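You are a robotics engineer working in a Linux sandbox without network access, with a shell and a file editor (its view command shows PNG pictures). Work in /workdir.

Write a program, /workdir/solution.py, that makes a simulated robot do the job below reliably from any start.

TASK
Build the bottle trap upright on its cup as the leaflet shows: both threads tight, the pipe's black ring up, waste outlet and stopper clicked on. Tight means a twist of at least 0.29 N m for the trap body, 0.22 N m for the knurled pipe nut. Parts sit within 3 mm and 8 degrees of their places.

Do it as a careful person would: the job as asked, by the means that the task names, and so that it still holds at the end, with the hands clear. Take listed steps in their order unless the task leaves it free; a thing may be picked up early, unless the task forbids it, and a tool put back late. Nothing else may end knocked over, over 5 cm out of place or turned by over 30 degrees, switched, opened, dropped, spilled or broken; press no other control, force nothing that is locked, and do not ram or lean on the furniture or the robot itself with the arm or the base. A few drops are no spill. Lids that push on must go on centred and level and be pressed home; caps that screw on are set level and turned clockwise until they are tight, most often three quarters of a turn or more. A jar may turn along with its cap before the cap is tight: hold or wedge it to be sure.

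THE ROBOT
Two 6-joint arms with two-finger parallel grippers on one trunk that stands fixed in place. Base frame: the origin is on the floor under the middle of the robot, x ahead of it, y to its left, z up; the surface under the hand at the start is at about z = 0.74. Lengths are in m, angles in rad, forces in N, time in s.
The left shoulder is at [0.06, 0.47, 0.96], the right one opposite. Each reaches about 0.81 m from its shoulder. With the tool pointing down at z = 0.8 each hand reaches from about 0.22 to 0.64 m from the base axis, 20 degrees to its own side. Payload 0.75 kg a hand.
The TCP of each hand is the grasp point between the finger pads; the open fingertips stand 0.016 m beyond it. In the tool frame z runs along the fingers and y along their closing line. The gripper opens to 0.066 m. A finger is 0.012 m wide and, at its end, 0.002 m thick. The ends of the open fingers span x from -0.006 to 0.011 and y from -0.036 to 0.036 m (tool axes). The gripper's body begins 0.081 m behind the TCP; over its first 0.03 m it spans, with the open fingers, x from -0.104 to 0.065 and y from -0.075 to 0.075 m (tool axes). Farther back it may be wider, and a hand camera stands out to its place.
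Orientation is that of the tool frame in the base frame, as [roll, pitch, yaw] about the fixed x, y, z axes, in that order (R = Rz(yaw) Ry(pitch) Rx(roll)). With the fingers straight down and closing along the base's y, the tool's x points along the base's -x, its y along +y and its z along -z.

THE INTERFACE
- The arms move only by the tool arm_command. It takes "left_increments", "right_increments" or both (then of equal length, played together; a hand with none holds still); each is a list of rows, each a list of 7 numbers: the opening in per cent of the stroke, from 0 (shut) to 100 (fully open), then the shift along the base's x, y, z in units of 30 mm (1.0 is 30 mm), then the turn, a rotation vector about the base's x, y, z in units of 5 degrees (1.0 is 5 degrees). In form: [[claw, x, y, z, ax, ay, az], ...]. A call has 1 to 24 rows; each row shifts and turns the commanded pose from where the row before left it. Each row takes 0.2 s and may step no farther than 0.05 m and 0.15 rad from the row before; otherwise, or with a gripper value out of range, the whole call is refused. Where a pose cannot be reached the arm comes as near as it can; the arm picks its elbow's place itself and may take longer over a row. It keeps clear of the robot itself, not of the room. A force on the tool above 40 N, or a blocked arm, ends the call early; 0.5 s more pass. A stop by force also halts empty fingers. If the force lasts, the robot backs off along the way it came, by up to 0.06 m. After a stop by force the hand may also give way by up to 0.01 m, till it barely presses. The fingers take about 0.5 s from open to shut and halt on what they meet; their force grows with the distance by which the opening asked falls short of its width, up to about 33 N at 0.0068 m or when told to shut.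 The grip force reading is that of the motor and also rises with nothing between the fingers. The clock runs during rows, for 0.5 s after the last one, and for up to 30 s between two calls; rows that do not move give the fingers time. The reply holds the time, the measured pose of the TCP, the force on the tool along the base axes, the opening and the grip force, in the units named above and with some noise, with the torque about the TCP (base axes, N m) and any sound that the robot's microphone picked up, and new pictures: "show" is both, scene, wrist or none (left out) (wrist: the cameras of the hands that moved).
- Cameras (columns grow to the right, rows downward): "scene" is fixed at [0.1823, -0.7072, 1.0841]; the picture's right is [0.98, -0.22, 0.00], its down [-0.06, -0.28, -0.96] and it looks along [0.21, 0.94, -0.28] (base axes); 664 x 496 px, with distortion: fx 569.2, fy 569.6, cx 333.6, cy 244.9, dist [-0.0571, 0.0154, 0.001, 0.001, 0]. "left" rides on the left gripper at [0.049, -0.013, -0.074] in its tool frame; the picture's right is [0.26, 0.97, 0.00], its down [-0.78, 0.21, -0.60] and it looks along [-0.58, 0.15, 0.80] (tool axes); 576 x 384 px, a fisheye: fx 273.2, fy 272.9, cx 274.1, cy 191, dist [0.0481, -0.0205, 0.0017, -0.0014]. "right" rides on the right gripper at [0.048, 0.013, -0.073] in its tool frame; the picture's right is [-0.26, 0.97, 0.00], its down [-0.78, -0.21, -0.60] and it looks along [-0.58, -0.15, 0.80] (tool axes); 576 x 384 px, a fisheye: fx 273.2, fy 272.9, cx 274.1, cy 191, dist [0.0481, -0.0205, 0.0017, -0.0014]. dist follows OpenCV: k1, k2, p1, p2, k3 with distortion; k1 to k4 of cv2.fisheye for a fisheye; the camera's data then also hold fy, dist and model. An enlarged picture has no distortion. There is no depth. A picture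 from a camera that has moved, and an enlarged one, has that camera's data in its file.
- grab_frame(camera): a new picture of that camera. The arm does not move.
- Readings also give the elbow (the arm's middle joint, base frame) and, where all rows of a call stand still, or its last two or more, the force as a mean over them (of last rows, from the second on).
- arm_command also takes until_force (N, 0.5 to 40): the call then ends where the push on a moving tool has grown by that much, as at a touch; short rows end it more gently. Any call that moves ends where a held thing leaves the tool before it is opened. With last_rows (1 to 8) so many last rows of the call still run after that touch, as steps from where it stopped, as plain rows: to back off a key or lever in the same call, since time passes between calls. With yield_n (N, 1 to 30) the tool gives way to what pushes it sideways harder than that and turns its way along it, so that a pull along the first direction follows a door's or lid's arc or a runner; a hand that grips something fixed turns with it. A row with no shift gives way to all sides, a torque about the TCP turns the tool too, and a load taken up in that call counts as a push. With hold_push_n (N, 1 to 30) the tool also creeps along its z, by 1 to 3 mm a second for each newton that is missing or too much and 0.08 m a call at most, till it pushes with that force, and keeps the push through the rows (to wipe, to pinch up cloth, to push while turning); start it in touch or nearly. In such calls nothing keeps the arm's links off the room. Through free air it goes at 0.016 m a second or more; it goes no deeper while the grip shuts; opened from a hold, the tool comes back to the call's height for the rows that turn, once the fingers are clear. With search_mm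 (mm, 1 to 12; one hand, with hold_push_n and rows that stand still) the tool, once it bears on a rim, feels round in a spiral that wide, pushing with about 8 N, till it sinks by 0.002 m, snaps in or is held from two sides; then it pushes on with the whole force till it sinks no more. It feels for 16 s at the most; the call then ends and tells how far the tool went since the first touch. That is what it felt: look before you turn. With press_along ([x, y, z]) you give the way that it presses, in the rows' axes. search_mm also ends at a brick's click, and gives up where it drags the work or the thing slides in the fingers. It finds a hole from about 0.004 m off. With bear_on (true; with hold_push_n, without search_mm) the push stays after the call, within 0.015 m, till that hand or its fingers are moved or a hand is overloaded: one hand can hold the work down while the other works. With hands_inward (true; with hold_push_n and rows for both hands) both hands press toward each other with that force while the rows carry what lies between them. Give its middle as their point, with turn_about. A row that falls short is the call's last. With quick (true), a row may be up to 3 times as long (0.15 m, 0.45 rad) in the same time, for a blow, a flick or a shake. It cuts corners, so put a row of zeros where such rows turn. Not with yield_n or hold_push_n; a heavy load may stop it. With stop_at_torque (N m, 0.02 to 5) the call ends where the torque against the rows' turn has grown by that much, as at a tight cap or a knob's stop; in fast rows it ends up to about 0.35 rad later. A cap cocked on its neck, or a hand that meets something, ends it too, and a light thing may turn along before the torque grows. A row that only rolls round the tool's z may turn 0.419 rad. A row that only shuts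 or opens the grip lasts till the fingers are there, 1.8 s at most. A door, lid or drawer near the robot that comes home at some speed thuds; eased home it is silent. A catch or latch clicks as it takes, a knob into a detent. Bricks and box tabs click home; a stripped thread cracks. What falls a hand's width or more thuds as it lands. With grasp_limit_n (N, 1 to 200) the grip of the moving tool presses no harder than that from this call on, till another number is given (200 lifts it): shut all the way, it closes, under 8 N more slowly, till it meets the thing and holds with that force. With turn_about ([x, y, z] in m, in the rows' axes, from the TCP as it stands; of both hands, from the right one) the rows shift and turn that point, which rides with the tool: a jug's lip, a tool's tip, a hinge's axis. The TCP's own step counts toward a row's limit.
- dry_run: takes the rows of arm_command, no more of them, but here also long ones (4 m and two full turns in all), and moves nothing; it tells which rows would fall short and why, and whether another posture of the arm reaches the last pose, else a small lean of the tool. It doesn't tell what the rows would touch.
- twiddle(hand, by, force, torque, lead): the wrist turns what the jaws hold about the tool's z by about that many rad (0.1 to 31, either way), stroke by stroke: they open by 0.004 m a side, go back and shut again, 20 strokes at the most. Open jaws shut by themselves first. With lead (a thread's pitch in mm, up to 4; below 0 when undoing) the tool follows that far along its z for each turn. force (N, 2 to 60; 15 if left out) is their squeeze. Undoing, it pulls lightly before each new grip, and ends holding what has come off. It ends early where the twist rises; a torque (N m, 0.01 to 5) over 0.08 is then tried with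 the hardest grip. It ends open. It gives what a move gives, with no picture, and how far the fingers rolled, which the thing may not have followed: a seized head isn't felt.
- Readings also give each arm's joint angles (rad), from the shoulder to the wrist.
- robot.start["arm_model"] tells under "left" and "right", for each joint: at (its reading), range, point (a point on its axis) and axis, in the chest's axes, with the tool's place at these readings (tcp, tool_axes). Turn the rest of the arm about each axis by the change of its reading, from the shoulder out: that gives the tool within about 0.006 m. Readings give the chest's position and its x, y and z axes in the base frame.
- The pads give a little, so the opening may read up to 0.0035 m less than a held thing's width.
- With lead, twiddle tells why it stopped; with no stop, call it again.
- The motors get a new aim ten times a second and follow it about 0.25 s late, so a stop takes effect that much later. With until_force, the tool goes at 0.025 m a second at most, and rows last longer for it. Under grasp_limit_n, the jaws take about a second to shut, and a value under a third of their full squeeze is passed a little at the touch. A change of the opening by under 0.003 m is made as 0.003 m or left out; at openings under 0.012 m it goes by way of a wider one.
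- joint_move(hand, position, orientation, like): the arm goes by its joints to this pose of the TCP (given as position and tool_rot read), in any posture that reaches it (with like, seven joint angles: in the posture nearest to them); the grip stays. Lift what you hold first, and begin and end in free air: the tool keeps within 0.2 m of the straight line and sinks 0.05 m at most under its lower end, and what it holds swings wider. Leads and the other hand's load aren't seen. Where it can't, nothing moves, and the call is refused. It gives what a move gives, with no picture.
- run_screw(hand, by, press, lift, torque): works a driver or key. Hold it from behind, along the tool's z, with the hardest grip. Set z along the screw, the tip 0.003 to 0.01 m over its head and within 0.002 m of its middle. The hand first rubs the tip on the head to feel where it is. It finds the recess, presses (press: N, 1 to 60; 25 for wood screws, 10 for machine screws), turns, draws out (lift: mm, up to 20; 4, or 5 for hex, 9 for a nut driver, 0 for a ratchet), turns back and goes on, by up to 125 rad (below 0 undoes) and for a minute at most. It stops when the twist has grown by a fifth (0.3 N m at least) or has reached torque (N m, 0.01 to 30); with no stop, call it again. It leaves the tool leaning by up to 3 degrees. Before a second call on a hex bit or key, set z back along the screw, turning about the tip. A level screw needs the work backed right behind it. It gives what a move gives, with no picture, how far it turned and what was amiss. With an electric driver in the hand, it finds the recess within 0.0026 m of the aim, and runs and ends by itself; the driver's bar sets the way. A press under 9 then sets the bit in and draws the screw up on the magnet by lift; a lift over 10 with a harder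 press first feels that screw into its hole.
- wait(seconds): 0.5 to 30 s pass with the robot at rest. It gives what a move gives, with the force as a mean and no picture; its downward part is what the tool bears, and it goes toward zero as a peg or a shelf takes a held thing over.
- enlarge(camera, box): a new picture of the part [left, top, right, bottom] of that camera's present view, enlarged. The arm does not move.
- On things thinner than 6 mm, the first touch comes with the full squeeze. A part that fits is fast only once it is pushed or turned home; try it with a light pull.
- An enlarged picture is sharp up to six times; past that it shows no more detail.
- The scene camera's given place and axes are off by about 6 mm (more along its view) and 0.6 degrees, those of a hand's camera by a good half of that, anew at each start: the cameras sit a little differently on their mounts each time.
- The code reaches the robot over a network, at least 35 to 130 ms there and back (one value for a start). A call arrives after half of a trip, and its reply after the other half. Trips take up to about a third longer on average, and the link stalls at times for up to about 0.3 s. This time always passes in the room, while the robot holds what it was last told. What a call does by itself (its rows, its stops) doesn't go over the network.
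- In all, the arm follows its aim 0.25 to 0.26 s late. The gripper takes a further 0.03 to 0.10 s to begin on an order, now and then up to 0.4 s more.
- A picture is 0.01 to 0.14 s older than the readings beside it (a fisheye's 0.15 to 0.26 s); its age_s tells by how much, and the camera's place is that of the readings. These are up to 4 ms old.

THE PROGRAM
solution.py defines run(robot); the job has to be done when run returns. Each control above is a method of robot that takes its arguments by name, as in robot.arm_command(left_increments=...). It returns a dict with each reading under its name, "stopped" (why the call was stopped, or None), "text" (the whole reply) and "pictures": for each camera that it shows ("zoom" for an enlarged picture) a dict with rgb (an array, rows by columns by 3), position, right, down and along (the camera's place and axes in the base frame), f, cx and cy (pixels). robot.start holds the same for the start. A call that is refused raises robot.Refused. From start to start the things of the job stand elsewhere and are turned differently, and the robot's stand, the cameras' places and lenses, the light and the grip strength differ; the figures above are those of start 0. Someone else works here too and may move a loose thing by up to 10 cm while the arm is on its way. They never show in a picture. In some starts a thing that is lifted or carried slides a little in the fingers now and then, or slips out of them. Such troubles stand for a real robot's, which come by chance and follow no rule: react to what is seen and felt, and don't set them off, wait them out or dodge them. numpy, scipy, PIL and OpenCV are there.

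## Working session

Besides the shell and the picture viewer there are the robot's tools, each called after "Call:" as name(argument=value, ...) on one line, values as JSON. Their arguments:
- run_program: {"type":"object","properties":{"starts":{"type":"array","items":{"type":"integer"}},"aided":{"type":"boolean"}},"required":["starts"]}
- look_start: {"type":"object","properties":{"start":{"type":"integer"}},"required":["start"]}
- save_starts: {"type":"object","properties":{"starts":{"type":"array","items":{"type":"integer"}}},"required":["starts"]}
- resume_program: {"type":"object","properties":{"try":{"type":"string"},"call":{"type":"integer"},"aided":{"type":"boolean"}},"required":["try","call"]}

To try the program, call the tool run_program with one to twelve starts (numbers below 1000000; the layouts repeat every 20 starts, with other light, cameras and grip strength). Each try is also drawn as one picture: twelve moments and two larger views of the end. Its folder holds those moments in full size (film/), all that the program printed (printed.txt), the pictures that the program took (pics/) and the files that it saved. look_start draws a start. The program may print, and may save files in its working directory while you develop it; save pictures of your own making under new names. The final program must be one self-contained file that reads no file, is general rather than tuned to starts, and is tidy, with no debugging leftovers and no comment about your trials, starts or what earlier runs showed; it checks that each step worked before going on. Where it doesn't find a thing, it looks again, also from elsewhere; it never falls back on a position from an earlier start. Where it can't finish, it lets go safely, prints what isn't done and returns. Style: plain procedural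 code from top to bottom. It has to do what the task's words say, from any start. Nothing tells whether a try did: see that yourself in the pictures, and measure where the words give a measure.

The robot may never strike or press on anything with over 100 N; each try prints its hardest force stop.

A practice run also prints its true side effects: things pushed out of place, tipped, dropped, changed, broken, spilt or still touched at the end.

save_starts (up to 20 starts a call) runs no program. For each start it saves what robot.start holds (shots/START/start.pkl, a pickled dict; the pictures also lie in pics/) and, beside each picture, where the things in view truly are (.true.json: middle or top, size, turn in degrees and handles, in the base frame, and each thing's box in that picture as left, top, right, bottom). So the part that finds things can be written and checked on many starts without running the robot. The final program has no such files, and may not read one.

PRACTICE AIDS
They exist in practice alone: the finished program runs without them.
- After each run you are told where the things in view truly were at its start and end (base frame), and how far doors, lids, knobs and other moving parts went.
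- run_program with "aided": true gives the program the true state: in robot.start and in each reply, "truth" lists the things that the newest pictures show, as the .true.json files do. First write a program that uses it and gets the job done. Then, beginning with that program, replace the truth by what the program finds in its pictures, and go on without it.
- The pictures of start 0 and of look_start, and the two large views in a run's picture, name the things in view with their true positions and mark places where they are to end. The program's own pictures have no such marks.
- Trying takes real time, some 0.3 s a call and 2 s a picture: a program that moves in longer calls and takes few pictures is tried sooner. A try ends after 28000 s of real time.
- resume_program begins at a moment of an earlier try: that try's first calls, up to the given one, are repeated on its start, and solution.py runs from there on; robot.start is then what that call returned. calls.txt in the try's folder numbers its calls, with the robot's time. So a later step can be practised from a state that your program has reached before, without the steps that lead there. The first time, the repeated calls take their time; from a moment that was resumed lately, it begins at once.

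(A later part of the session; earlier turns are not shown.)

```bash
cd /workdir && cat dev/p6_job.py
```

```text
def set_up(robot):
    state.clear()
    things.clear()
    sightings.clear()
    state.update(robot=robot, reading=robot.start)
    for hand in HANDS:
        set_up_arm(hand)
    for hand in HANDS:
        anchor(hand)
        calibrate_mount(hand)


def holder_points(site):
    tool = leaning("right", site, HOLD_TILT)
    return site + UP * HOLD_HEIGHT + (hand_points("right") - HOLD_POINT) @ tool.T


def choose_site(gone):
    """The place on the bare table that both arms reach best, with room for the hand that holds the cup once these parts are gone."""
    here = things["cup"]["base"]
    grid = np.stack(np.meshgrid(np.arange(0.32, 0.56, 0.004), np.arange(-0.1, 0.32, 0.004), TABLE), -1).reshape(-1, 3)
    sites = np.vstack([np.r_[here[:2], TABLE], grid])
    cost = np.maximum(reach("right", sites) - 0.13, reach("left", sites)) + 0.1 * np.linalg.norm(sites - here, axis=1)
    cost[0] -= 0.012
    free = sites[:, 0] > 0.03 + min(middle[0] - np.abs(axes[:, 0]) @ TRAY_HALF for middle, axes in state["trays"])
    for middle, axes in state["trays"]:
        free &= np.linalg.norm(np.maximum(np.abs((sites - middle) @ axes.T) - TRAY_HALF, 0), axis=1) > 0.04
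    loose = {name: thing for name, thing in things.items() if name != "cup"}
    for thing in loose.values():
        free &= np.linalg.norm(sites - thing["base"], axis=1) > 0.08
    for site in sites[free][np.argsort(cost[free])]:
        if clearance(holder_points(site), [thing for name, thing in loose.items() if name not in gone]) > 0.012:
            return site
    return sites[0]


def watch(hand, height):
    """Take an open hand to its post beside the trap, from where it sees this height from the side."""
    foot = things["cup"]["base"]
    post = foot + UP * max(height + 0.025, 0.11) - outward(hand, foot) * (0.13 if hand == "left" else 0.17)
    points = hand_points(hand) @ leaning(hand, post, 0.55).T
    while clearance(post + points, things.values()) < 0.02 and post[2] < TABLE + 0.26:
        post = post + UP * 0.02
    arms[hand]["opening"] = WIDE
    if np.linalg.norm(pose(hand)[0] - post) > 0.03 or reading(hand, "finger_gap") < WIDE - 0.005:
        travel(hand, TCP, upright(0.55), post)


def find_trap(hand, height):
    """See the trap from a hand's post, and search for it if it is not where it was."""
    watch(hand, height)
    if see(hand, "cup", 0.015, 0.004) is None:
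        find_again(hand, "cup", things["cup"]["parts"], things["cup"]["base"])
        watch(hand, height)
        see(hand, "cup")


def gauge(part, trap, eyes, span, trust):
    """Where a part's foot lies from the trap's foot as these hands see it, and the part as the first of them sees it."""
    rise = part["base"][2] - trap["base"][2]
    centre = trap["base"] + UP * np.clip(height_of(trap), rise, rise + height_of(part))
    weight = np.diag([trust, trust, 0.002])
    total, views, first = weight @ (part["base"] - trap["base"]), 0, None
    for hand in eyes:
        view = look_at(hand, centre, 0.05)
        upper = fit(view, part, [trap], span, 0.004, 0.04)
        lower = fit(view, trap, [upper], span, 0.004, 0.012)
        if upper["match"] < 0.47 or (next(iter(part["parts"])) != "pipe" and not colour_fits(view, upper, [lower])):
            continue
        if hand == eyes[0]:
            first = upper
        if lower["match"] > 0.42:
            offset, ray = upper["base"] - lower["base"], unit(upper["base"] - view["at"])
            across_ray = np.eye(3) - 0.97 * np.outer(ray, ray)
            weight, total, views = weight + across_ray, total + across_ray @ (offset + (offset @ lower["axis"]) * (UP - lower["axis"])), views + 1
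    return (np.linalg.solve(weight, total) if views else None), first


def grip_of(name):
    """How a thing is held; the trap is taken by the body's neck once that is on."""
    parts = things[name]["parts"]
    if name == "cup" and "body" in parts:
        return {**GRIPS["body"], "height": parts["body"] + GRIPS["body"]["height"]}
    return GRIPS[name]


def best_tilt(name):
    """The tilt of the right hand that leaves it room at a part and lets it reach over the trap."""
    grip, merits = GRIPS[name], {}
    at = things[name]["base"] + UP * grip["height"]
    over = things["cup"]["base"] + UP * (height_of(things["cup"]) + 0.02 + grip["height"])
    for tilt in np.radians([45, 50, 40, 35, 30]):
        points = at + (hand_points("right") - grip["point"]) @ leaning("right", at, tilt).T
        room = min(clearance(points, [thing for key, thing in things.items() if key != name]), points[:len(HAND_BODY), 2].min() - TRAY_RIM)
        elbow = solve("right", joints("right"), np.array(grip["point"]), upright(tilt), over)[2]
        merits[tilt] = min(room / 0.012, 1) + min((elbow - 0.2) / 0.3, 1)
    return max(merits, key=merits.get)


def holds(hand, gap):
    return abs(reading(hand, "finger_gap") - gap) < min(0.004, 0.6 * gap)


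def approach(name, grip, axis):
    """Bring the open fingers round a thing, looking at it on the way; tells whether it stayed in its place."""
    hand, point = grip["hand"], np.array(grip["point"])
    tilt = math.atan2(-axis[0], -axis[2])
    for back, span, stray in ((0.11, 0.03, 0.04), (0.04, 0.012, 0.012)):
        thing = things[name]
        goal = thing["base"] + thing["axis"] * grip["height"]
        arms[hand]["opening"] = WIDE if back > 0.1 or tilt else grip["open"]
        travel(hand, point, axis, goal - leaning(hand, goal, tilt)[:, 2] * back)
        off = see(hand, name, span)
        if off is None:
            find_again(hand, name, thing["parts"], thing["base"])
        if off is None or off > stray:
            return False
    goal = things[name]["base"] + things[name]["axis"] * grip["height"]
    move(hand, point, axis, goal, speed=0.01)
    settle(hand, point, axis, goal)
    return True


def take(name):
    """Pick a thing up and find out how it sits in the fingers."""
    for _ in range(5):
        grip = grip_of(name)
        hand, axis = grip["hand"], upright(best_tilt(name) if grip["hand"] == "right" else 0.0)
        if not approach(name, grip, axis):
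            continue
        set_grip(hand, 0.0)
        if holds(hand, grip["gap"]):
            break
        set_grip(hand, grip["open"])
        retreat(hand, 0.05)
    else:
        raise LookupError(f"the {name} could not be gripped")
    thing = things.pop(name)
    thing.pop("seen", None)
    arms[hand].update(held=in_tool(hand, thing), grip=grip, origin=thing["base"])
    check_hold(hand, 0.005)
    move(hand, arms[hand]["held"]["base"], axis, thing["base"] + UP * 0.025, speed=0.015)
    check_hold(hand, 0.008)


def check_hold(hand, span):
    """Make sure that a thing is still in the fingers, and see where it is in them."""
    if not holds(hand, arms[hand]["grip"]["gap"]):
        raise RuntimeError(f"the {hand} hand has lost what it held")
    guess = in_room(hand, arms[hand]["held"])
    found = fit(look(hand, guess, span), guess, (), span, 0.004)
    if found["match"] > 0.5:
        arms[hand]["held"] = in_tool(hand, found)


def carry(hand, foot, speed=None, learn=True):
    """Bring the foot of what a hand holds to a place, upright."""
    held = arms[hand]["held"]
    if speed is None:
        travel(hand, held["base"], held["axis"], foot)
    else:
        move(hand, held["base"], held["axis"], foot, speed=speed, learn=learn)


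def release(hand):
    set_grip(hand, arms[hand]["grip"]["open"])
    thing, arms[hand]["held"] = in_room(hand, arms[hand]["held"]), None
    return thing


def put_down(hand, foot):
    """Stand what a hand holds on the table or a tray."""
    carry(hand, foot + UP * 0.025)
    check_hold(hand, 0.008)
    carry(hand, foot + UP * 0.005, 0.01)
    carry(hand, foot - UP * 0.0015, 0.004, False)
    thing = release(hand)
    things[next(iter(thing["parts"]))] = {"parts": thing["parts"], "base": np.r_[thing["base"][:2], foot[2]], "axis": UP}
    retreat(hand, 0.05)


def recover(hand):
    """After a mishap, get a hand clear, and find again what it has lost."""
    arm = arms[hand]
    if arm["held"] and holds(hand, arm["grip"]["gap"]):
        carry(hand, in_room(hand, arm["held"])["base"] + UP * 0.02, 0.01)
        return
    lost = release(hand) if arm["held"] else set_grip(hand, WIDE)
    retreat(hand, 0.05)
    if lost:
        arm["opening"] = WIDE
        find_again(hand, next(iter(lost["parts"])), lost["parts"], lost["base"])


def shift_trap(gone):
    """Move the cup, with what is screwed on it, to where both hands can work on it."""
    if not arms["left"]["held"]:
        state["site"] = choose_site(gone)
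        if np.linalg.norm(state["site"] - things["cup"]["base"]) < 0.015:
            return True
        park("right")
        take("cup")
    put_down("left", state["site"])
    find_trap("left", height_of(things["cup"]))
    return np.linalg.norm(state["site"] - things["cup"]["base"]) < 0.015


def set_on(name):
    """Centre a held part over the trap by both cameras, lower it on and let it go."""
    hand, at = GRIPS[name]["hand"], FITS_AT[name]
    foot, span, sunk = things["cup"]["base"], 0.012, False
    state["snapped"] = False
    carry(hand, foot + UP * (height_of(things["cup"]) + 0.02))
    for _ in range(12):
        if not holds(hand, GRIPS[name]["gap"]):
            raise RuntimeError(f"the {hand} hand has lost the {name}")
        offset, seen = gauge(in_room(hand, arms[hand]["held"]), things["cup"], (hand, other(hand)), span, 0.02)
        if seen:
            arms[hand]["held"] = in_tool(hand, seen)
        if offset is None and not sunk:
            raise RuntimeError(f"the {name} is not seen over the trap")
        miss, held = math.inf if offset is None else math.hypot(*offset[:2]), arms[hand]["held"]
        if at["release"] is None:
            deep = at["mouth"] + 0.0018 - (TIPS - held["base"]) @ held["axis"]
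            if sunk and miss < 0.0013 and -0.001 < offset[2] - deep < 0.0015:
                break
        else:
            deep = max(at["release"], at["mouth"] - 0.0055)
            if sunk and miss < 0.0025 and offset[2] < (deep + at["mouth"]) / 2:
                break
        if not sunk:
            foot = in_room(hand, arms[hand]["held"])["base"] - offset
        sunk, span = not sunk and miss < 0.0015 and offset[2] < at["mouth"] + 0.008, 0.005
        if sunk:
            path = plan(hand, joints(hand), held["base"], held["axis"], foot + UP * (max(deep, at["mouth"]) + 0.002), speed=0.004)
            follow(hand, path + plan(hand, path[-1], held["base"], held["axis"], foot + UP * deep, speed=0.003), False)
        else:
            carry(hand, foot + UP * (at["mouth"] + 0.005), 0.008)
            settle(hand, held["base"], held["axis"], foot + UP * (at["mouth"] + 0.005), 0.001, 0.002, 2)
    else:
        raise RuntimeError(f"the {name} would not go on")
    if at["release"] and deep > at["release"]:
        carry(hand, in_room(hand, arms[hand]["held"])["base"] - offset + UP * at["release"], 0.007, False)
    release(hand)
    things["cup"]["parts"] = {**things["cup"]["parts"], name: at["rest"]}
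    retreat(hand, 0.05)


def trap_without(*names):
    trap = things["cup"]
    return {"parts": {name: height for name, height in trap["parts"].items() if name not in names}, "base": trap["base"], "axis": trap["axis"]}


def inspect(name, eyes, height, span):
    """The offset of a part on the trap from the trap's foot, and the part as it is seen."""
    trap = trap_without(name, "washer") if name == "nut" else trap_without(name)
    return gauge(standing(name, trap["base"] + trap["axis"] * height), trap, eyes, span, 0.1)


def seated(name):
    """Whether a part that was let go has come to rest in its place; if not, it is found again."""
    hand, at = GRIPS[name]["hand"], FITS_AT[name]
    watch(hand, at["mouth"])
    for height in np.linspace(at["rest"], at["mouth"], 2 + int((at["mouth"] - at["rest"]) / 0.022)):
        offset, seen = inspect(name, (hand, other(hand)), height, 0.012)
        if offset is not None:
            break
    if offset is not None and offset[2] < at["rest"] + at["slack"] and math.hypot(*offset[:2]) < 0.005:
        if name in THREADS:
            things["cup"]["parts"][name] = offset[2]
        see(hand, "cup", 0.01, 0.0)
        return True
    things["cup"] = trap_without(name)
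    if offset is None:
        find_again(hand, name, {name: 0.0}, things["cup"]["base"])
    else:
        things[name] = seen or standing(name, things["cup"]["base"] + offset)
    return False


def add(name):
    """Put a part on the trap."""
    hand = GRIPS[name]["hand"]
    find_trap(other(hand), FITS_AT[name]["mouth"])
    if not arms[hand]["held"]:
        take(name)
    set_on(name)
    return seated(name)


def over_trap(point, height, roll):
    """Bring the left fingertips over the trap's axis at this height; gives the foot of that axis as their camera sees it."""
    trap = things["cup"]
    travel("left", point, upright(0), trap["base"] + UP * height, roll)
    level = min(height, height_of(trap)) - 0.01
    found = fit(look_at("left", trap["base"] + UP * level, 0.05), trap, (), 0.007, 0.004, 0.02)
    return np.r_[(found["base"] + found["axis"] * level)[:2], found["base"][2]] if found["match"] > 0.42 else trap["base"]


def grip_top(name, roll):
    """Take the body by its neck, or the nut, from above; gives the joint angles at which the left hand is upright there."""
    foot = things["cup"]["parts"][name]
    goal = over_trap(TIPS, foot + EXTENTS[name][1] + 0.008, roll) + UP * (foot + THREADS[name]["height"])
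    move("left", TIPS, upright(0), goal, speed=0.008)
    settle("left", TIPS, upright(0), goal, 0.001)
    set_grip("left", 0.0)
    if not holds("left", THREADS[name]["gap"]):
        raise RuntimeError(f"the {name} is not between the fingers")
    return solve("left", joints("left"), TIPS, upright(0), pose("left", None, TIPS)[0])


def leave_top():
    things["cup"] = {"parts": things["cup"]["parts"], "base": np.r_[pose("left", None, TIPS)[0][:2], TABLE], "axis": UP}
    set_grip("left", WIDE)
    retreat("left", 0.02)


def twist(name, angle, force):
    """Turn a part clockwise while pressing the trap on the table, whose friction keeps the cup still until the thread is snug."""
    command = pushing("left", grip_top(name, -STROKE / 2), force)
    count = int(angle / 0.13) + 1
    play("left", [rolled("left", command, angle * np.clip(step / count, 0, 1)) for step in range(-1, count + 4)])
    leave_top()


def thread_left(name):
    """How far a part has still to sink on its thread."""
    parts = things["cup"]["parts"]
    offset = inspect(name, ("right",), parts[name], 0.007)[0]
    if offset is None:
        raise RuntimeError(f"the {name} is not seen on the trap")
    parts[name] = offset[2]
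    return offset[2] - FITS_AT[name]["home"]


def run_down(name):
    """Turn a part until it sinks no farther on its thread."""
    left = thread_left(name)
    for _ in range(9):
        twist(name, STROKE, 14 if name == "body" else 12)
        before, left = left, thread_left(name)
        if left < 0.0018 and before - left < 0.5 * PITCH * STROKE / (2 * math.pi):
            return
    raise RuntimeError(f"the {name} does not run down its thread")


def aim_spout():
    """Spin the snug trap until its spout, seen from above, points away from the hand that is to hold the cup."""
    for _ in range(4):
        trap = things["cup"]
        travel("left", TCP, upright(0), trap["base"] + UP * 0.27)
        view = look("left", trap, 0.0)
        spout, away = find_spout(view, fit(view, trap, (), 0.008, 0.004, 0.012)), outward("right", trap["base"])
        angle = (math.atan2(np.cross(away, spout)[2], away @ spout) - 0.3) % (2 * math.pi)
        if angle < 1.0 or angle > 2 * math.pi - 0.9:
            return
        twist("nut" if "nut" in trap["parts"] else "body", angle, 7)
    raise RuntimeError("the spout could not be turned away")


def hold_cup():
    axis = upright(HOLD_TILT)
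    for back in (0.13, 0.055):
        goal = things["cup"]["base"] + UP * HOLD_HEIGHT
        travel("right", HOLD_POINT, axis, goal - leaning("right", goal, HOLD_TILT)[:, 2] * back)
        if see("right", "cup", 0.01, 0.004) is None and back > 0.1:
            raise RuntimeError("the trap is not seen")
    goal = things["cup"]["base"] + UP * HOLD_HEIGHT
    move("right", HOLD_POINT, axis, goal, speed=0.01)
    settle("right", HOLD_POINT, axis, goal, 0.0015, 0.002)
    set_grip("right", 0.0)
    if not holds("right", 2 * PROFILES["cup"][2, 0]):
        raise RuntimeError("the cup is not between the fingers")


def free_roll(name):
    """The roll of the left wrist from which it can turn a little way without meeting the hand that holds the cup."""
    goal = things["cup"]["base"] + UP * (things["cup"]["parts"][name] + THREADS[name]["height"])
    rolls = np.arange(-2.9, 2.95, 0.1)
    q = solve("left", np.r_[joints("left")[:5], 0], TIPS, upright(0), goal)
    gaps = path_clearance("left", [rolled("left", np.r_[q[:5], -arms["left"]["offset"][5]], roll) for roll in rolls])[:, 1]
    return rolls[np.argmax([gaps[k:k + 7].min() for k in range(len(rolls) - 7)])]


def tighten(name):
    """Hold the cup and twist a snug part home; gives the greatest twist that the wrist read."""
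    goal = THREADS[name]["twist"] + 0.12
    hold_cup()
    roll, peak = free_roll(name), 0.0
    for _ in range(3):
        command, angle, torque = pushing("left", grip_top(name, roll), 4), 0.0, 0.0
        while angle < 0.6 and torque < goal:
            angle += np.clip((goal + 0.03 - torque) / 4, 0.012, 0.07)
            play("left", [rolled("left", command, angle)] * 4)
            torque = abs(reading("left", "moment")[2])
            peak = max(peak, torque)
        play("left", [command_for("left", joints("left"))] * 2)
        leave_top()
        if peak >= goal:
            break
    retreat("left", 0.08)
    set_grip("right", WIDE)
    retreat("right", 0.09)
    return peak


def screw(name):
    """Screw the body or the nut tight."""
    find_trap("right", FITS_AT[name]["home"])
    run_down(name)
    aim_spout()
    if tighten(name) < THREADS[name]["twist"] + 0.06:
        return False
    things["cup"]["parts"][name] = FITS_AT[name]["home"]
    return True


def press(name):
    """Press a part straight down with the left fingertips until it clicks."""
    point, at = np.array([0.0034, 0, 0.016]), FITS_AT[name]
    top = at["rest"] + EXTENTS[name][1]
    if not state["snapped"]:
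        find_trap("right", at["mouth"])
        arms["left"]["opening"] = CLICKS[name]
        goal = over_trap(point, top + 0.025, 0.0) + UP * top
        move("left", point, upright(0), goal + UP * 0.004, speed=0.01)
        settle("left", point, upright(0), goal + UP * 0.004, 0.001, 0.002)
        move("left", point, upright(0), goal, speed=0.004, learn=False)
        q = solve("left", joints("left"), point, upright(0), np.r_[goal[:2], pose("left", None, point)[0][2]])
        for force in range(4, 49, 4):
            play("left", [pushing("left", q, force)] * 4)
            if state["snapped"]:
                break
        retreat("left", 0.04)
    if state["snapped"]:
        things["cup"]["parts"][name] = at["home"]
    return state["snapped"]


def achieve(action, *arguments):
    """Try a step until it is seen to have worked, getting the hands clear after a mishap."""
    mishap = None
    for _ in range(6):
        try:
            for hand in HANDS if mishap else ():
                recover(hand)
            mishap = None
            if action(*arguments):
                return
        except RuntimeError as trouble:
            mishap = trouble
    raise LookupError(mishap or "it did not work")


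def clear_hands():
    """Put back what a hand still holds, and take both hands away."""
    for hand in HANDS:
        try:
            if arms[hand]["held"]:
                put_down(hand, arms[hand]["origin"])
            elif reading(hand, "grasp_force") > 5:
                set_grip(hand, WIDE)
                retreat(hand, 0.06)
            park(hand)
        except RuntimeError as trouble:
            print(f"Not clear: {trouble}.")


def run(robot):
    set_up(robot)
    steps = [
        ("find the parts", survey), ("stand the cup between the arms", shift_trap, ()), ("put on the seal", add, "seal"),
        ("put on the body", add, "body"), ("screw the body tight", screw, "body"), ("bring the trap into reach", shift_trap, ("pipe", "nut")),
        ("put in the pipe", add, "pipe"), ("put on the washer", add, "washer"), ("put on the nut", add, "nut"), ("screw the nut tight", screw, "nut"),
        ("put on the outlet", add, "outlet"), ("click the outlet home", press, "outlet"), ("put in the sieve", add, "sieve"),
        ("put on the stopper", add, "stopper"), ("click the stopper home", press, "stopper"),
    ]
    while steps:
        try:
            achieve(*steps[0][1:])
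        except (LookupError, robot.Refused) as trouble:
            print(f"Stopped because {trouble}. Not done: {', '.join(step[0] for step in steps)}.")
            break
        steps.pop(0)
    else:
        print("The bottle trap is built.")
    clear_hands()
```

```bash
cd /workdir && cat dev/dbg.py dev/mk.sh dev/ed.py dev/summ.py dev/lib.py dev/sim.py && ls runs | tail -15 && nproc && free -g
```

```text
import pickle,copy,base64,time,traceback
np.set_printoptions(precision=1, suppress=True, linewidth=220)
TRUE={'cup':'trap cup','seal':'cup seal','washer':'pipe washer','body':'trap body','pipe':'inlet pipe','nut':'knurled pipe nut','outlet':'waste outlet','sieve':'hair sieve','stopper':'mushroom stopper'}
LOG=[]; FITS=[]; MOVES=[]; TRACE=[]; DEV={'n':0,'truth':{},'t0':time.time(),'depth':0}; _call=call; _fit=fit; _follow=follow
def log(*a): TRACE.append(f"{DEV['n']:4d} "+'  '*DEV['depth']+' '.join(str(x) for x in a))
def call(name, **kw):
    r=_call(name, **kw); DEV['n']+=1
    LOG.append(dict(n=DEV['n'],name=name,kw=kw,r={k:v for k,v in r.items() if k not in('pictures','text')},cmd={h:arms[h].get('command') for h in arms}))
    if r.get('truth'): DEV['truth'].update({t['name']:{**t,'n':DEV['n']} for t in r['truth']})
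    if r['stopped']: log('STOP',r['stopped'])
    extra=[l for l in r['text'].split('\n') if l and not l.startswith(('left_','right_','t:','chest','left joints','right joints','stops so far')) and name not in('enlarge','grab_frame')]
    if extra: log('TEXT',extra)
    return r
def true_base(n):
    t=DEV['truth'].get(TRUE[n])
    if t is None: return np.zeros(3)
    y=np.radians(t['yaw']); return np.array([*t['centre'][:2],t['foot_top_z'][0]])-heading(y)*0.0135*(n=='body')
def truth_of(n):
    t=DEV['truth'].get(TRUE[n]); return '' if t is None else f"[{n} {true_base(n)*1e3} yaw {t['yaw']} tilt {t['tilt']} @{t['n']}]"
def slim(t): return {k:v for k,v in t.items() if k!='seen'}
def fit(view,thing,others=(),*a,**kw):
    t=_fit(view,thing,others,*a,**kw); v={k:w for k,w in view.items() if k not in('smooth','rgb')}
    v['rgb']=FITS[-1]['view']['rgb'] if FITS and FITS[-1]['n']==DEV['n'] else cv2.imencode('.jpg',view['rgb'],[1,93])[1].tobytes()
    FITS.append(dict(n=DEV['n'],view=v,guess=slim(thing),thing=slim(t),others=[slim(o) for o in others],a=a,kw=kw)); n=list(t['parts'])
    log(f"fit {n[0]}{'+'+n[-1] if len(n)>1 else ''} base {t['base']*1e3} moved {(t['base']-thing['base'])*1e3} axis {np.degrees(t['axis'][:2])} m {t['match']:.2f}"+('' if t.get('spout') is None else f" sp {np.degrees(np.arctan2(t['spout'][1],t['spout'][0])):.0f}/{DEV['truth'].get('trap body',{}).get('yaw')}"),truth_of(n[0]))
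    return t
def follow(hand,path,learn=True):
    b=joints(hand); lag=arms[hand]['lag'].copy(); c0=arms[hand]['command'].copy(); _follow(hand,path,learn); err=pose(hand)[0]-pose(hand,path[-1])[0]
    MOVES.append(dict(n=DEV['n'],hand=hand,begin=b,path=np.array(path),now=joints(hand),lag=lag,cmd0=c0,cmd=arms[hand]['command'].copy(),learn=learn,held=arms[hand].get('held') is not None,err=err))
    log(f"{hand} -> {pose(hand)[0]*1e3} rows {len(path)} err {err*1e3} q {np.degrees(joints(hand)).round()} F {reading(hand,'force')}")
def rep(h,tag=''):
    p,R,_=pose(h); log(f"{tag} {h} tcp={p*1e3} lag={((joints(h)-arms[h]['command'])*1e3).round(0)} F={reading(h,'force')} M={reading(h,'moment')} gap={reading(h,'finger_gap')} grip={reading(h,'grasp_force')}")
def brief(x):
    if isinstance(x,np.ndarray): return str(x*1e3) if x.size<=3 else 'array'
    if isinstance(x,dict): return '{'+'+'.join(x['parts'])+'}' if 'parts' in x else '{}'
    if isinstance(x,(tuple,list)): return '('+', '.join(brief(y) for y in x)+')'
    return f'{x:.4f}' if isinstance(x,float) else str(x)
def checkpoint(name):
    log('CHECKPOINT',name,DEV['n'])
    pickle.dump(dict(dev={**DEV,'depth':0},state={k:v for k,v in state.items() if k not in('robot','reading')},reading={k:v for k,v in state['reading'].items() if k!='pictures'},arms=arms,sightings=sightings,things=things),open(f"ck_{DEV['n']:04d}_{name}.pkl",'wb'))
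def traced(name,after=None,ck=False):
    if name not in globals(): return
    f=globals()[name]
    def g(*a,**k):
        if ck and DEV['depth']==0: checkpoint(name+'_'+'_'.join(x for x in a if isinstance(x,str)))
        log(f"> {name}{brief(a)} t={state.get('reading',{}).get('t')} real={time.time()-DEV['t0']:.0f}"); DEV['depth']+=1
        try: r=f(*a,**k)
        except Exception as e: log('EXC',repr(e), traceback.format_exc() if type(e) not in (RuntimeError,LookupError) else ''); raise
        finally: DEV['depth']-=1
        if r is not None: log(f'< {name}',brief(r))
        if after: after(*a)
        return r
    globals()[name]=g
def show_things(*a):
    for n,t in things.items(): log(f"   {n} {t['base']*1e3} err {(t['base']-true_base(n))*1e3}")
    for h in HANDS: log('   offsets',h,np.degrees(arms[h]['offset']),arms[h]['shift']*1e3)
def save():
    open('trace.txt','w').write('\n'.join(TRACE)+'\n')
    pickle.dump(dict(log=LOG,moves=MOVES,fits=FITS,arms=arms,sightings=sightings,things=things,trays=state.get('trays')),open('log.pkl','wb'))
def restore(robot):
    d=pickle.loads(base64.b64decode(RESUME)); state.update(d['state'],robot=robot,reading=d['reading']); arms.update(d['arms']); sightings[:]=d['sightings']; things.update(d['things']); DEV.update(d['dev'],t0=time.time())
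traced('survey',show_things,True)
for name in ('shift_trap','add','screw','press'): traced(name,None,True)
traced('park')
for name in ('find_again','search','choose_site','take','set_on','gauge','seated','tighten','grip_top','hold_cup','watch','inspect','best_tilt','recover','calibrate_mount','find_trap','approach','put_down','twist','thread_left','run_down','aim_spout','free_roll','clear_hands'): traced(name)
_play=play
def play(h,cs):
    _play(h,cs)
    if len(cs)==4 and np.allclose(cs[0],cs[3]): rep(h,'step')
_set_grip=set_grip
def set_grip(h,o):
    _set_grip(h,o); rep(h,f'grip {o}')
_run=globals().get('run')
def run(robot):
    try: (main if 'main' in globals() else _run)(robot)
    except Exception as e: log(traceback.format_exc()); print('CRASH',repr(e)[:100])
    finally: save(); print('real',round(time.time()-DEV['t0']))
#!/bin/bash
# mk.sh [-r checkpoint.pkl] extra files...   (p1..p6 always first)
cd /workdir; R=""; if [ "$1" = "-r" ]; then R=$2; shift; shift; fi
cat dev/p1_geo.py dev/p2_shapes.py dev/p3_vis.py dev/p4_mot.py dev/p5_see.py dev/p6_job.py "$@" > solution.py
if [ -n "$R" ]; then echo "RESUME='$(base64 -w0 $R)'" >> solution.py; python3 -c "import pickle;print('resume at call',pickle.load(open('$R','rb'))['dev']['n'])"; fi
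python3 -m py_compile solution.py
def sub(f,a,b,n=1):
    f='/workdir/dev/'+{'1':'p1_geo','2':'p2_shapes','3':'p3_vis','4':'p4_mot','5':'p5_see','6':'p6_job','d':'dbg'}.get(str(f),str(f))+'.py'
    s=open(f).read(); assert s.count(a)>=1,(f,a); assert n==0 or s.count(a)==n,(f,a,s.count(a)); open(f,'w').write(s.replace(a,b))
def redef(f,name,new):
    import re
    f='/workdir/dev/'+{'1':'p1_geo','2':'p2_shapes','3':'p3_vis','4':'p4_mot','5':'p5_see','6':'p6_job','d':'dbg'}.get(str(f),str(f))+'.py'
    s=open(f).read(); a=s.index(f'\ndef {name}(')+1; m=re.search(r'\n\n\n(?=\S)',s[a:]); b=a+m.start()+1 if m else len(s)
    open(f,'w').write(s[:a]+new.strip('\n')+'\n'+s[b:] if new.strip() else s[:a].rstrip('\n')+'\n'+s[b:])
import sys,glob,re
for run in sorted(glob.glob(f'/workdir/runs/{sys.argv[1]}'),key=lambda s:(s.split('/')[-1][:3],int(s.split('start')[-1]))):
    try: L=open(run+'/trace.txt').read().split('\n')
    except FileNotFoundError: print(run,'no trace'); continue
    ev=[]; last=None; g=0; name=None
    for l in L:
        n=l[:4].strip(); b=l[5:].strip()
        if b.startswith('> set_on'): name=b[9:].split(')')[0]; g=0
        if b.startswith('< gauge') and name: g+=1
        if name and (b.startswith('> seated') or b.startswith('EXC')):
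            if g>5: ev.append(f'{name}x{g}')
            name=None
        if b.startswith('EXC') and (n,b[:60])!=last: ev.append(f'{n}:{b[4:].replace("RuntimeError","").replace("LookupError","L")[:70]}'); last=(n,b[:60])
        if b.startswith('< tighten'): ev.append('T'+b[10:14])
        if b.startswith('< seated False'): ev.append(f'{n}:UNSEATED')
        if b.startswith('< approach False'): ev.append(f'{n}:reapproach')
        if b.startswith('> find_again'): ev.append(f'{n}:find{b[12:].split("{")[0]}')
        if b.startswith('TEXT') and 'heard' in b and 'snap' not in b: ev.append(f'{n}:{b[5:40]}')
        if b.startswith('STOP') : ev.append(f'{n}:STOP{b[19:70]}')
    print(run.split('/')[-1],' '.join(ev)[:int(sys.argv[2]) if len(sys.argv)>2 else 700])
# dev loader: exec this to get the program's functions plus helpers
import sys,pickle,json,os,glob; sys.path.insert(0,'/workdir/dev')
from sheet import sheet
from param_shapes import SYM,TRUE,FIXED
NAME={v:k for k,v in TRUE.items()}
for f in ('p1_geo','p2_shapes','p3_vis'):
    if os.path.exists(f'/workdir/dev/{f}.py'): exec(open(f'/workdir/dev/{f}.py').read())
np.set_printoptions(precision=2, suppress=True, linewidth=220)
def nominal(h):
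    s=-1 if h=='left' else 1
    return np.array([48.4,12.8*s,-74.1])/1e3,nearest_rotation(np.array([[-0.2555*s,0.9667,0],[-0.776,-0.2055*s,-0.596],[-0.5765,-0.1525*s,0.803]]).T)
def overlay(view,things,sc=1,crop=None):
    im=cv2.resize(view['rgb'][...,::-1].copy(),None,fx=sc,fy=sc,interpolation=cv2.INTER_CUBIC); allp=[]
    for k,t in enumerate(things):
        pts,_=outline(view,t,0.0015,[o for o in things if o is not t]); px=(project(view,pts)+0.5)*sc-0.5; allp.append(px)
        for u,v in px: cv2.circle(im,(int(u*16),int(v*16)),14,[(0,0,255),(0,200,0),(255,0,255)][k%3],-1,cv2.LINE_AA,4)
    if crop and len(px:=np.vstack(allp)):
        c=(px.min(0)+px.max(0))/2; r=int((px.max(0)-px.min(0)).max()/2+12*sc); im=cv2.getRectSubPix(im,(2*r,2*r),(float(c[0]),float(c[1])))
    return im
def pose_of(r,h): return np.array(r[h+'_position']),Rotation.from_euler('xyz',r[h+'_tool_rot']).as_matrix()
def hand_view(pic,r,h,eye):
    p,R=pose_of(r,h); g=r[h+'_finger_gap']
    return make_view(pic,p+R@eye,R@nominal(h)[1],[(p+R[:,1]*s*g/2,R*[1,s,1]) for s in (-1,1)])
# offline kinematics: exec after lib.py
import types
for f in ('p4_mot','p5_see'): exec(open(f'/workdir/dev/{f}.py').read())
def sim_start(k):
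    s=pickle.load(open(f'/workdir/shots/{k}/start.pkl','rb')); state.update(robot=types.SimpleNamespace(start=s),reading=s,lenses={h:s['pictures'][h] for h in HANDS})
    for h in HANDS: set_up_arm(h)
def layout(k):
    S=pickle.load(open(glob.glob(f'/workdir/runs/02[56]_start{k}/survey.pkl')[0],'rb'))[-1]['truth']; out={}
    for n in TRUE:
        if TRUE[n] not in S: continue
        t=S[TRUE[n]]; y=np.radians(t['yaw']); s=np.array([np.cos(y),np.sin(y),0]); out[n]=dict(parts={n:0.},base=np.array([*t['centre'][:2],t['foot_top_z'][0]])-s*0.0135*(n=='body'),axis=UP,spout=s)
    return out,S
029_start1
029_start13
029_start5
030_start0
030_start1
030_start10
030_start11
030_start13
030_start2
030_start3
030_start4
030_start6
030_start7
030_start8
030_start9
2
               total        used        free      shared  buff/cache   available
Mem:               3           0           3           0           0           3
Swap:              0           0           0
```

```bash
cd /workdir && python3 dev/summ.py '030*' | cut -c1-220 | head -120
```

```text
030_start0 T0.46 washerx12 308:('the washer would not go on') T0.40
030_start1 sealx7 T0.43 325:find(right, nut,  328:reapproach 342:('the right hand is blocked') T0.42
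030_start2 T0.42 washerx7 T0.35
030_start3 sealx7 bodyx9 T0.44 270:('the right hand is blocked') T0.36
030_start4 bodyx8 161:('the body is not seen on the trap') T0.42 pipex12 311:('the pipe would not go on') pipex12 T0.37
030_start6 sealx7 112:STOP 6 (left hand): the held thing left the tool; the c 112:('the left arm was stopped: stopped in row 6 (left hand): the held thi 114:find(left, body,  T0.41 pipex7 washerx7 329:('the right arm can
030_start7 T0.43 pipex11 T0.35
030_start8 34:L('the seal is not to be found')
030_start9 sealx7 T0.46 T0.39
030_start10 sealx9 T0.49 T0.36
030_start11 157:('the right arm cannot reach its goal') 199:('the right arm cannot reach its goal') 240:('the right arm cannot reach its goal') 268:('the right arm cannot reach its goal') 296:('the right arm cannot reach
030_start13 T0.48 pipex6 washerx11 T0.38
```

```bash
cd /workdir && cut -c1-230 runs/030_start8/trace.txt | head -120
```

```text
   1 > calibrate_mount(left) t=0.9 real=1
   2 < calibrate_mount True
   3 > calibrate_mount(right) t=2.0 real=4
   4 < calibrate_mount True
   4 CHECKPOINT survey_ 4
   4 > survey() t=2.0 real=6
   5   left -> [ 291.6  372.3 1021.1] rows 9 err [ 1.5 -0.3  1.1] q [ 23. -20. 118.  -0.  81.   0.] F [3.5, -1.3, 2.1]
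   6   > search(left, {}, cup, {}, (0.3200, 0.3600)) t=5.2 real=11
   7     fit cup base [299.5 342.6 713.9] moved [ 10.5  -4.4 -26.1] axis [-4.9  4.1] m 0.59 [cup [449. 159. 740.] yaw -89.0 tilt 0 @7]
   7     fit body base [299.  340.6 705.6] moved [-0.5 -2.1 -8.3] axis [-3.6  1.2] m 0.42 [body [475.2 416.4 745. ] yaw -95.0 tilt 0 @7]
   7     fit nut base [301.7 342.3 715.4] moved [ 2.2 -0.3  1.5] axis [-4.5  1.4] m 0.57 [nut [342. -25. 745.] yaw -77.0 tilt 0 @7]
   7   < search True
   7   > search(left, {}, body, {}, (0.3200, 0.3600)) t=5.2 real=17
   8     fit body base [420.8 425.7 737.9] moved [ 1.8  0.7 -7.1] axis [ 2.7 -1.5] m 0.64 sp -98/-95.0 [body [475.2 416.4 745. ] yaw -95.0 tilt 0 @8]
   8     fit cup base [428.4 426.1 737.9] moved [7.6 0.5 0. ] axis [ 3.  -0.8] m 0.47 [cup [449. 159. 740.] yaw -89.0 tilt 0 @8]
   8   < search True
   8   > search(left, {}, washer, {}, (0.3200, 0.3600)) t=5.2 real=23
   9     fit washer base [328.7 446.7 758.2] moved [-0.3 -0.3  5.2] axis [4.7 1.3] m 0.88 [washer [367. 441. 753.] yaw -95.0 tilt 0 @9]
   9   < search True
   9   > search(left, {}, seal, {}, (0.3200, 0.3600)) t=5.2 real=27
  10     fit seal base [509.7 388.3 691.6] moved [ 48.7  13.3 -61.4] axis [0.6 0.3] m 0.43 [seal [311. 366. 753.] yaw -95.0 tilt 0 @10]
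  11     fit seal base [445.4 332.4 771.1] moved [-13.6  -4.6  18.1] axis [1.7 1.2] m 0.29 [seal [311. 366. 753.] yaw -95.0 tilt 0 @11]
  12     fit seal base [611.3 345.  739.7] moved [ 36.3   2.  -13.3] axis [-2.  -0.4] m 0.35 [seal [311. 366. 753.] yaw -95.0 tilt 0 @12]
  12   < search False
  13   left -> [ 219.2  278.7 1020.9] rows 8 err [-0.2  1.3  0.9] q [ 50. -30. 127.   3.  65.  -0.] F [1.8, -1.9, 1.6]
  15   fit body base [454.5 435.9 746. ] moved [10.8 13.   3.3] axis [ 2.6 -2.7] m 0.68 sp -98/-95.0 [body [475.2 416.4 745. ] yaw -95.0 tilt 0 @15]
  15   fit cup base [477.4 442.9 741.2] moved [23.   7.  -4.8] axis [ 2. -2.] m 0.57 [cup [449. 159. 740.] yaw -89.0 tilt 0 @15]
  16   fit washer base [349.3 458.4 753.1] moved [ 2.9 11.2 -2.2] axis [ 2.4 -1. ] m 0.88 [washer [367. 441. 753.] yaw -95.0 tilt 0 @16]
  16   > search(left, {}, seal, {}, (0.3000, 0.1800)) t=15.2 real=51
  17     fit seal base [513.7 138.7 731.9] moved [ 20.7  -8.3 -21.1] axis [0.1 0.1] m 0.63 [seal [311. 366. 753.] yaw -95.0 tilt 0 @17]
  18     fit seal base [565.1 462.5 733.4] moved [ 18.1   7.5 -19.6] axis [ 0.  -0.3] m 0.00 [seal [311. 366. 753.] yaw -95.0 tilt 0 @18]
  19     fit seal base [ 546.2 -127.2  728.8] moved [ 29.2 -24.2 -24.2] axis [-1.3  0.2] m 0.44 [seal [311. 366. 753.] yaw -95.0 tilt 0 @19]
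  19   < search False
  20   left -> [ 307.7  437.2 1019.8] rows 11 err [-0.2 -1.  -0.2] q [  8. -31. 128.   3.  67.  -3.] F [-2.6, -0.8, -1.6]
  21   > search(left, {}, seal, {}, (0.4500, 0.4200)) t=21.9 real=66
  22     fit seal base [498.7 111.5 736.3] moved [ 11.7 -11.5 -16.7] axis [0.1 0.4] m 0.63 [seal [311. 366. 753.] yaw -95.0 tilt 0 @22]
  23     fit seal base [549.5 424.8 729.8] moved [ 16.5   1.8 -23.2] axis [-0.2  0.4] m 0.97 [seal [311. 366. 753.] yaw -95.0 tilt 0 @23]
  24     fit seal base [548.  375.  699.9] moved [ 47.   -8.  -53.1] axis [1.6 0.1] m 0.42 [seal [311. 366. 753.] yaw -95.0 tilt 0 @24]
  24   < search False
  25   left -> [ 323.7  233.3 1019. ] rows 12 err [ 0.2 -0.2 -1. ] q [ 43. -13. 114.   3.  60.  -3.] F [-1.4, 2.9, -1.8]
  26   > search(left, {}, seal, {}, (0.4500, 0.1200)) t=26.6 real=82
  27     fit seal base [353.1 -27.4 746.4] moved [ 0.1 -4.4 -6.6] axis [ 2.4 -1.1] m 0.41 [seal [311. 366. 753.] yaw -95.0 tilt 0 @27]
  28     fit seal base [496.1 149.2 733. ] moved [ 13.1  -7.8 -20. ] axis [-0.1 -0. ] m 0.61 [seal [311. 366. 753.] yaw -95.0 tilt 0 @28]
  29     fit seal base [507.1 -49.3 730.1] moved [ 12.1 -18.3 -22.9] axis [-3.4  0.3] m 0.47 [seal [311. 366. 753.] yaw -95.0 tilt 0 @29]
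  29   < search False
  30   left -> [ 280.6  354.1 1020.3] rows 8 err [-0.5  0.8  0.3] q [ 28. -33. 129.   3.  66.  -3.] F [3.1, -1.7, 1.1]
  31   > search(left, {}, seal, {}, (0.4200, 0.2800)) t=30.8 real=96
  32     fit seal base [560.6 443.8 728.9] moved [ 23.6   6.8 -24.1] axis [-0.1  0.1] m 0.97 [seal [311. 366. 753.] yaw -95.0 tilt 0 @32]
  33     fit seal base [660. 350. 724.] moved [ 35.  -1. -29.] axis [-0.5  2.2] m 0.33 [seal [311. 366. 753.] yaw -95.0 tilt 0 @33]
  34     fit seal base [563.3 397.1 689.9] moved [ 62.3  20.1 -63.1] axis [ 0.2 -0.3] m 0.42 [seal [311. 366. 753.] yaw -95.0 tilt 0 @34]
  34   < search False
  34   EXC LookupError('the seal is not to be found') 
  34 > clear_hands() t=30.8 real=104
  34   > park(left) t=30.8 real=104
  35     left -> [ 299.7  299.6 1019.1] rows 4 err [-0.3 -0.4 -0.9] q [ 36. -19. 118.   3.  70.  -2.] F [-3.1, 2.4, -1.4]
  35   > park(right) t=34.3 real=107
  36     right -> [ 300.2 -239.2 1021.8] rows 12 err [0.2 0.8 1.8] q [ 44. -12. 111.   0.  69.   0.] F [2.7, 3.9, 1.0]
```

```bash
cd /workdir && cat dev/showfits.py; ls runs/030_start8 runs/030_start8/* | head -40
```

```text
exec(open('/workdir/dev/lib.py').read())
def load(run):
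    d=pickle.load(open(glob.glob(f'/workdir/runs/{run}/log.pkl')[0],'rb'))
    for f in d['fits']:
        if isinstance(f['view']['rgb'],bytes): f['view']['rgb']=cv2.imdecode(np.frombuffer(f['view']['rgb'],np.uint8),1)
    return d
if __name__=='__main__':
    # showfits.py RUNGLOB cols n1 n2 lo-hi ...
    d=load(sys.argv[1]); cols=int(sys.argv[2]); G={}; R=[[int(x) for x in a.split('-')] for a in sys.argv[3:]]
    for f in d['fits']:
        if any(r[0]<=f['n']<=r[-1] for r in R): G.setdefault(f['n'],{})[tuple(f['thing']['parts'])]=f
    sheet([overlay(next(iter(g.values()))['view'],[f['thing'] for f in g.values()]) for g in G.values()],cols,min(480,1600//cols),labels=[f"{n} "+' '.join(f"{list(f['thing']['parts'])[-1]} {f['thing']['match']:.2f}" for f in g.values()) for n,g in G.items()])
runs/030_start8/calls.txt
runs/030_start8/ck_0004_survey_.pkl
runs/030_start8/film.png
runs/030_start8/log.pkl
runs/030_start8/printed.txt
runs/030_start8/solution.py
runs/030_start8/trace.txt

runs/030_start8:
calls.txt
ck_0004_survey_.pkl
film.png
log.pkl
printed.txt
solution.py
trace.txt
```

```bash
cd /workdir && awk '$1>=312 && $1<=342' runs/030_start6/trace.txt | cut -c1-200 | grep -v "fit " | head -70
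```

```text
 312     left -> [334.4  92.3 931.1] rows 2 err [ 0.1  0.6 -1.2] q [52. 24. 81.  5. 73. -2.] F [1.2, -1.8, -2.3]
 312     > gauge({washer}, {cup+seal+body+pipe}, (left, right), 0.0050, 0.0200) t=499.7 real=871
 314     < gauge ([  0.1   0.6 172.5], {washer})
 315     left -> [334.1  91.7 927.7] rows 5 err [-0.2  0.1  0.5] q [52. 24. 81.  5. 72. -2.] F [0.8, -0.7, 1.8]
 315     > gauge({washer}, {cup+seal+body+pipe}, (left, right), 0.0050, 0.0200) t=502.8 real=877
 317     < gauge ([ -0.5  -0.1 168.8], {washer})
 318     grip 0.016 left tcp=[333.8  91.9 927.7] lag=[ 1. 17. 11. -1.  0.  4.] F=[-2.6, 2.6, -2.5] M=[-0.11, -0.12, 0.01] gap=0.0164 grip=0.1
 319     left -> [333.8  92.6 976.3] rows 5 err [-0.2  0.6 -1.4] q [52. 22. 75.  5. 80. -2.] F [0.7, -0.9, -1.8]
 319   > seated(washer) t=507.6 real=884
 319     > watch(left, 0.1690) t=507.6 real=884
 321       left -> [246.2 190.1 936.9] rows 10 err [1.4 0.2 2.7] q [ 55. -16. 137.   5.  25.  -0.] F [2.2, -2.4, 0.6]
 321     > inspect(washer, (left, right), 0.1260, 0.0120) t=511.3 real=887
 321       > gauge({washer}, {cup+seal+body+pipe}, (left, right), 0.0120, 0.1000) t=511.3 real=887
 323       < gauge ([ -0.5   0.2 126.4], {washer})
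 323     < inspect ([ -0.5   0.2 126.4], {washer})
 324   < seated True
 324 < add True
 324 CHECKPOINT add_nut 324
 324 > add(nut) t=511.3 real=894
 324   > find_trap(left, 0.1520) t=511.3 real=894
 324     > watch(left, 0.1520) t=511.3 real=894
 325   > take(nut) t=511.3 real=896
 325     > best_tilt(nut) t=511.3 real=896
 325     < best_tilt 0.7854
 325     > approach(nut, {}, [-707.1    0.  -707.1]) t=511.3 real=896
 326       right -> [ 228.6 -201.6  846. ] rows 10 err [ 2.  -0.7  1.2] q [ 57.  -1. 157.   0. -22.  -1.] F [0.8, 1.4, 2.7]
 328       TEXT ["right hand out of reach, approached as far as the arm can: row 3 (row 3: the arm would meet the robot's body; short by 0.01 m and 0.0 rad)"]
 329       EXC RuntimeError('the right arm cannot reach its goal') 
 329     EXC RuntimeError('the right arm cannot reach its goal') 
 329   EXC RuntimeError('the right arm cannot reach its goal') 
 329 > recover(left) t=521.0 real=905
 330   grip 0.066 left tcp=[245.7 190.2 937. ] lag=[-2.  9.  6.  0.  6.  5.] F=[0.4, -1.2, -0.5] M=[0.12, 0.01, -0.04] gap=0.0659 grip=0.1
 331   left -> [229.6 211.5 980.6] rows 5 err [-1.7 -0.5  1. ] q [ 55. -26. 136.   5.  35.   0.] F [0.1, -0.4, -1.7]
 331 > recover(right) t=524.4 real=908
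 332   grip 0.066 right tcp=[ 240.  -177.7  822.5] lag=[-1.  8.  4.  6.  1.  0.] F=[0.7, 0.1, 0.9] M=[-0.1, 0.06, 0.05] gap=0.0655 grip=0.0
 333   right -> [ 220.6 -207.4  857.7] rows 5 err [-0.3  0.8  0.5] q [ 58.  -6. 159.   1. -21.  -2.] F [0.8, 2.7, -4.5]
 333 CHECKPOINT add_nut 333
 333 > add(nut) t=527.8 real=911
 333   > find_trap(left, 0.1520) t=527.8 real=911
 333     > watch(left, 0.1520) t=527.8 real=911
 334       left -> [243.7 192.8 916.9] rows 5 err [-1.   0.   0.3] q [ 54. -14. 140.   6.  20.  -2.] F [-0.3, 0.2, 2.0]
 335   > take(nut) t=529.7 real=916
 335     > best_tilt(nut) t=529.7 real=916
 335     < best_tilt 0.7854
 335     > approach(nut, {}, [-707.1    0.  -707.1]) t=529.7 real=916
 336       right -> [ 224.4 -201.2  844.5] rows 2 err [-0.2  0.  -0.5] q [ 58.  -1. 158.  -0. -24.  -1.] F [-1.8, -3.0, 2.1]
 338       TEXT ["right hand out of reach, approached as far as the arm can: row 3 (row 3: the arm would meet the robot's body; short by 0.01 m and 0.0 rad)"]
 339       EXC RuntimeError('the right arm cannot reach its goal') 
 339     EXC RuntimeError('the right arm cannot reach its goal') 
 339   EXC RuntimeError('the right arm cannot reach its goal') 
 339 > recover(left) t=535.3 real=922
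 340   grip 0.066 left tcp=[244.5 193.9 916.1] lag=[ -4.   5.   8.  12.   7. -10.] F=[0.2, 1.0, -0.4] M=[0.0, 0.04, 0.02] gap=0.0659 grip=0.1
 341   left -> [230.2 214.2 959.6] rows 5 err [ 0.3 -1.4  0.9] q [ 56. -24. 139.   2.  31.   2.] F [0.9, -0.7, -2.9]
 341 > recover(right) t=538.7 real=925
 342   grip 0.066 right tcp=[ 237.4 -179.8  820.6] lag=[  3.  11.   6.  15.   2. -10.] F=[-0.2, -0.3, 0.5] M=[-0.04, 0.04, 0.06] gap=0.0655 grip=0.1
```

```bash
cd /workdir && grep -n "choose_site" -A1 runs/030_start11/trace.txt | cut -c1-200; awk '$1>=143 && $1<=162' runs/030_start11/trace.txt | cut -c1-200 | head -50; grep -A14 "< survey" runs/030_start11/trace.txt | cut -c1-120
```

```text
82:  45   > choose_site(()) t=44.4 real=145
83:  45   < choose_site [406.2 210.5 740. ]
84-  45 < shift_trap True
 145       grip 0.066 left tcp=[406.3 215.4 870.7] lag=[ 2. 17. 14. -0. -3.  1.] F=[-0.4, 0.5, -1.8] M=[-0.11, -0.07, 0.02] gap=0.0658 grip=0.2
 146       left -> [405.5 216.5 889.8] rows 3 err [-0.9  1.2 -0.9] q [ 35.  20.  95.   3.  66. -37.] F [-0.2, -1.2, -2.6]
 148     left -> [ 408.3  215.7 1009.8] rows 8 err [ 0.8  0.9 -0.2] q [35. 14. 80.  3. 86. -2.] F [1.7, -1.0, -2.5]
 149     fit cup+body base [407.  213.8 742.1] moved [-0.5 -1.1  2.1] axis [0.1 0.3] m 0.55 sp 81/81.0 [cup [408. 215. 740.] yaw -96.0 tilt 0 @149]
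 149   > tighten(body) t=232.0 real=442
 149     > hold_cup() t=232.0 real=442
 150       right -> [353.5 104.8 849.3] rows 9 err [1.8 0.1 1. ] q [ 64.  42.  89.   1. -15.  -1.] F [-1.4, -3.8, 1.9]
 151       fit cup+body base [405.5 213.6 739.9] moved [-1.9 -1.2 -0.1] axis [ 0.1 -0.1] m 0.59 [cup [408. 215. 740.] yaw -96.0 tilt 0 @151]
 152       right -> [379.3 160.5 811.5] rows 5 err [-0.5 -1.3 -0.3] q [64. 56. 67.  1. -7. -1.] F [-3.4, -6.9, 1.8]
 153       fit cup+body base [406.6 210.7 740.4] moved [ 0.7 -2.7  0.5] axis [ 0.1 -0.2] m 0.58 [cup [408. 215. 740.] yaw -96.0 tilt 0 @153]
 154       right -> [401.1 199.2 785.2] rows 10 err [-1.4 -2.2 -0.5] q [64. 70. 44. -2.  3.  2.] F [-3.8, -9.3, 2.4]
 155       right -> [402.4 199.1 784.9] rows 2 err [-0.1 -2.4 -0.8] q [64. 70. 44. -3.  2.  3.] F [0.8, 3.3, -0.3]
 156       TEXT ['right hand out of reach, approached as far as the arm can: row 2 (row 2: joint 2 at its end (1 is at the shoulder); short by 0.003 m and 0.0 rad)']
 157       EXC RuntimeError('the right arm cannot reach its goal') 
 157     EXC RuntimeError('the right arm cannot reach its goal') 
 157   EXC RuntimeError('the right arm cannot reach its goal') 
 157 > recover(left) t=244.5 real=454
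 158   grip 0.066 left tcp=[ 408.6  215.4 1013.6] lag=[-1. 15. 10.  1.  0. -2.] F=[1.4, -0.7, 0.0] M=[-0.01, 0.05, -0.01] gap=0.0658 grip=0.1
 159   left -> [ 408.7  215.6 1064.1] rows 5 err [0.4 0.1 0.5] q [35. 14. 70.  3. 96. -2.] F [-3.6, 2.7, -1.8]
 159 > recover(right) t=247.8 real=456
 160   grip 0.066 right tcp=[400.2 199.1 783.6] lag=[  1.   9.  32. -15.  -6.  13.] F=[-3.6, -5.9, 1.6] M=[0.14, -0.03, -0.03] gap=0.0661 grip=0.1
 161   right -> [382.2 162.9 805.2] rows 5 err [ 1.8  2.7 -3. ] q [64. 58. 65. -2. -6.  2.] F [3.5, 8.6, -3.3]
 161 CHECKPOINT screw_body 161
 161 > screw(body) t=251.2 real=459
 161   > find_trap(right, 0.0500) t=251.2 real=459
 161     > watch(right, 0.0500) t=251.2 real=459
 162       right -> [327.5  61.4 853.3] rows 9 err [-2.2  2.7  2.9] q [64. 36. 82.  0. 27. -0.] F [2.4, 5.7, -1.6]
  45 < survey True
  45    washer [366.9 510.4 751.9] err [ 4.9 -0.6 -1.1]
  45    seal [306.1 436.4 754.1] err [ 2.1 -0.6  1.1]
  45    cup [406.2 210.5 739.2] err [ 1.2 -2.5 -0.8]
  45    body [467.7 481.3 748.4] err [-1.9 -1.1  3.4]
  45    sieve [382.4  47.4 744.3] err [-0.6 -1.6 -0.7]
  45    outlet [387.8 -47.5 745.6] err [-3.2 -3.5  0.6]
  45    pipe [461.4  15.7 744.5] err [-1.6 -4.3 -0.5]
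  45    stopper [299.8 -12.4 746.1] err [-2.2 -1.4  1.1]
  45    nut [302.5  77.4 745.3] err [-1.5 -1.6  0.3]
  45    offsets left [ 1.4  0.2  0.1 -2.9 -1.2  2.2] [-0.2 -0.2 -0.4]
  45    offsets right [-0.8  0.1  0.1 -0.1  2.2  0.1] [0.2 0.2 0.3]
  45 CHECKPOINT shift_trap_ 45
  45 > shift_trap(()) t=44.4 real=145
  45   > choose_site(()) t=44.4 real=145
```

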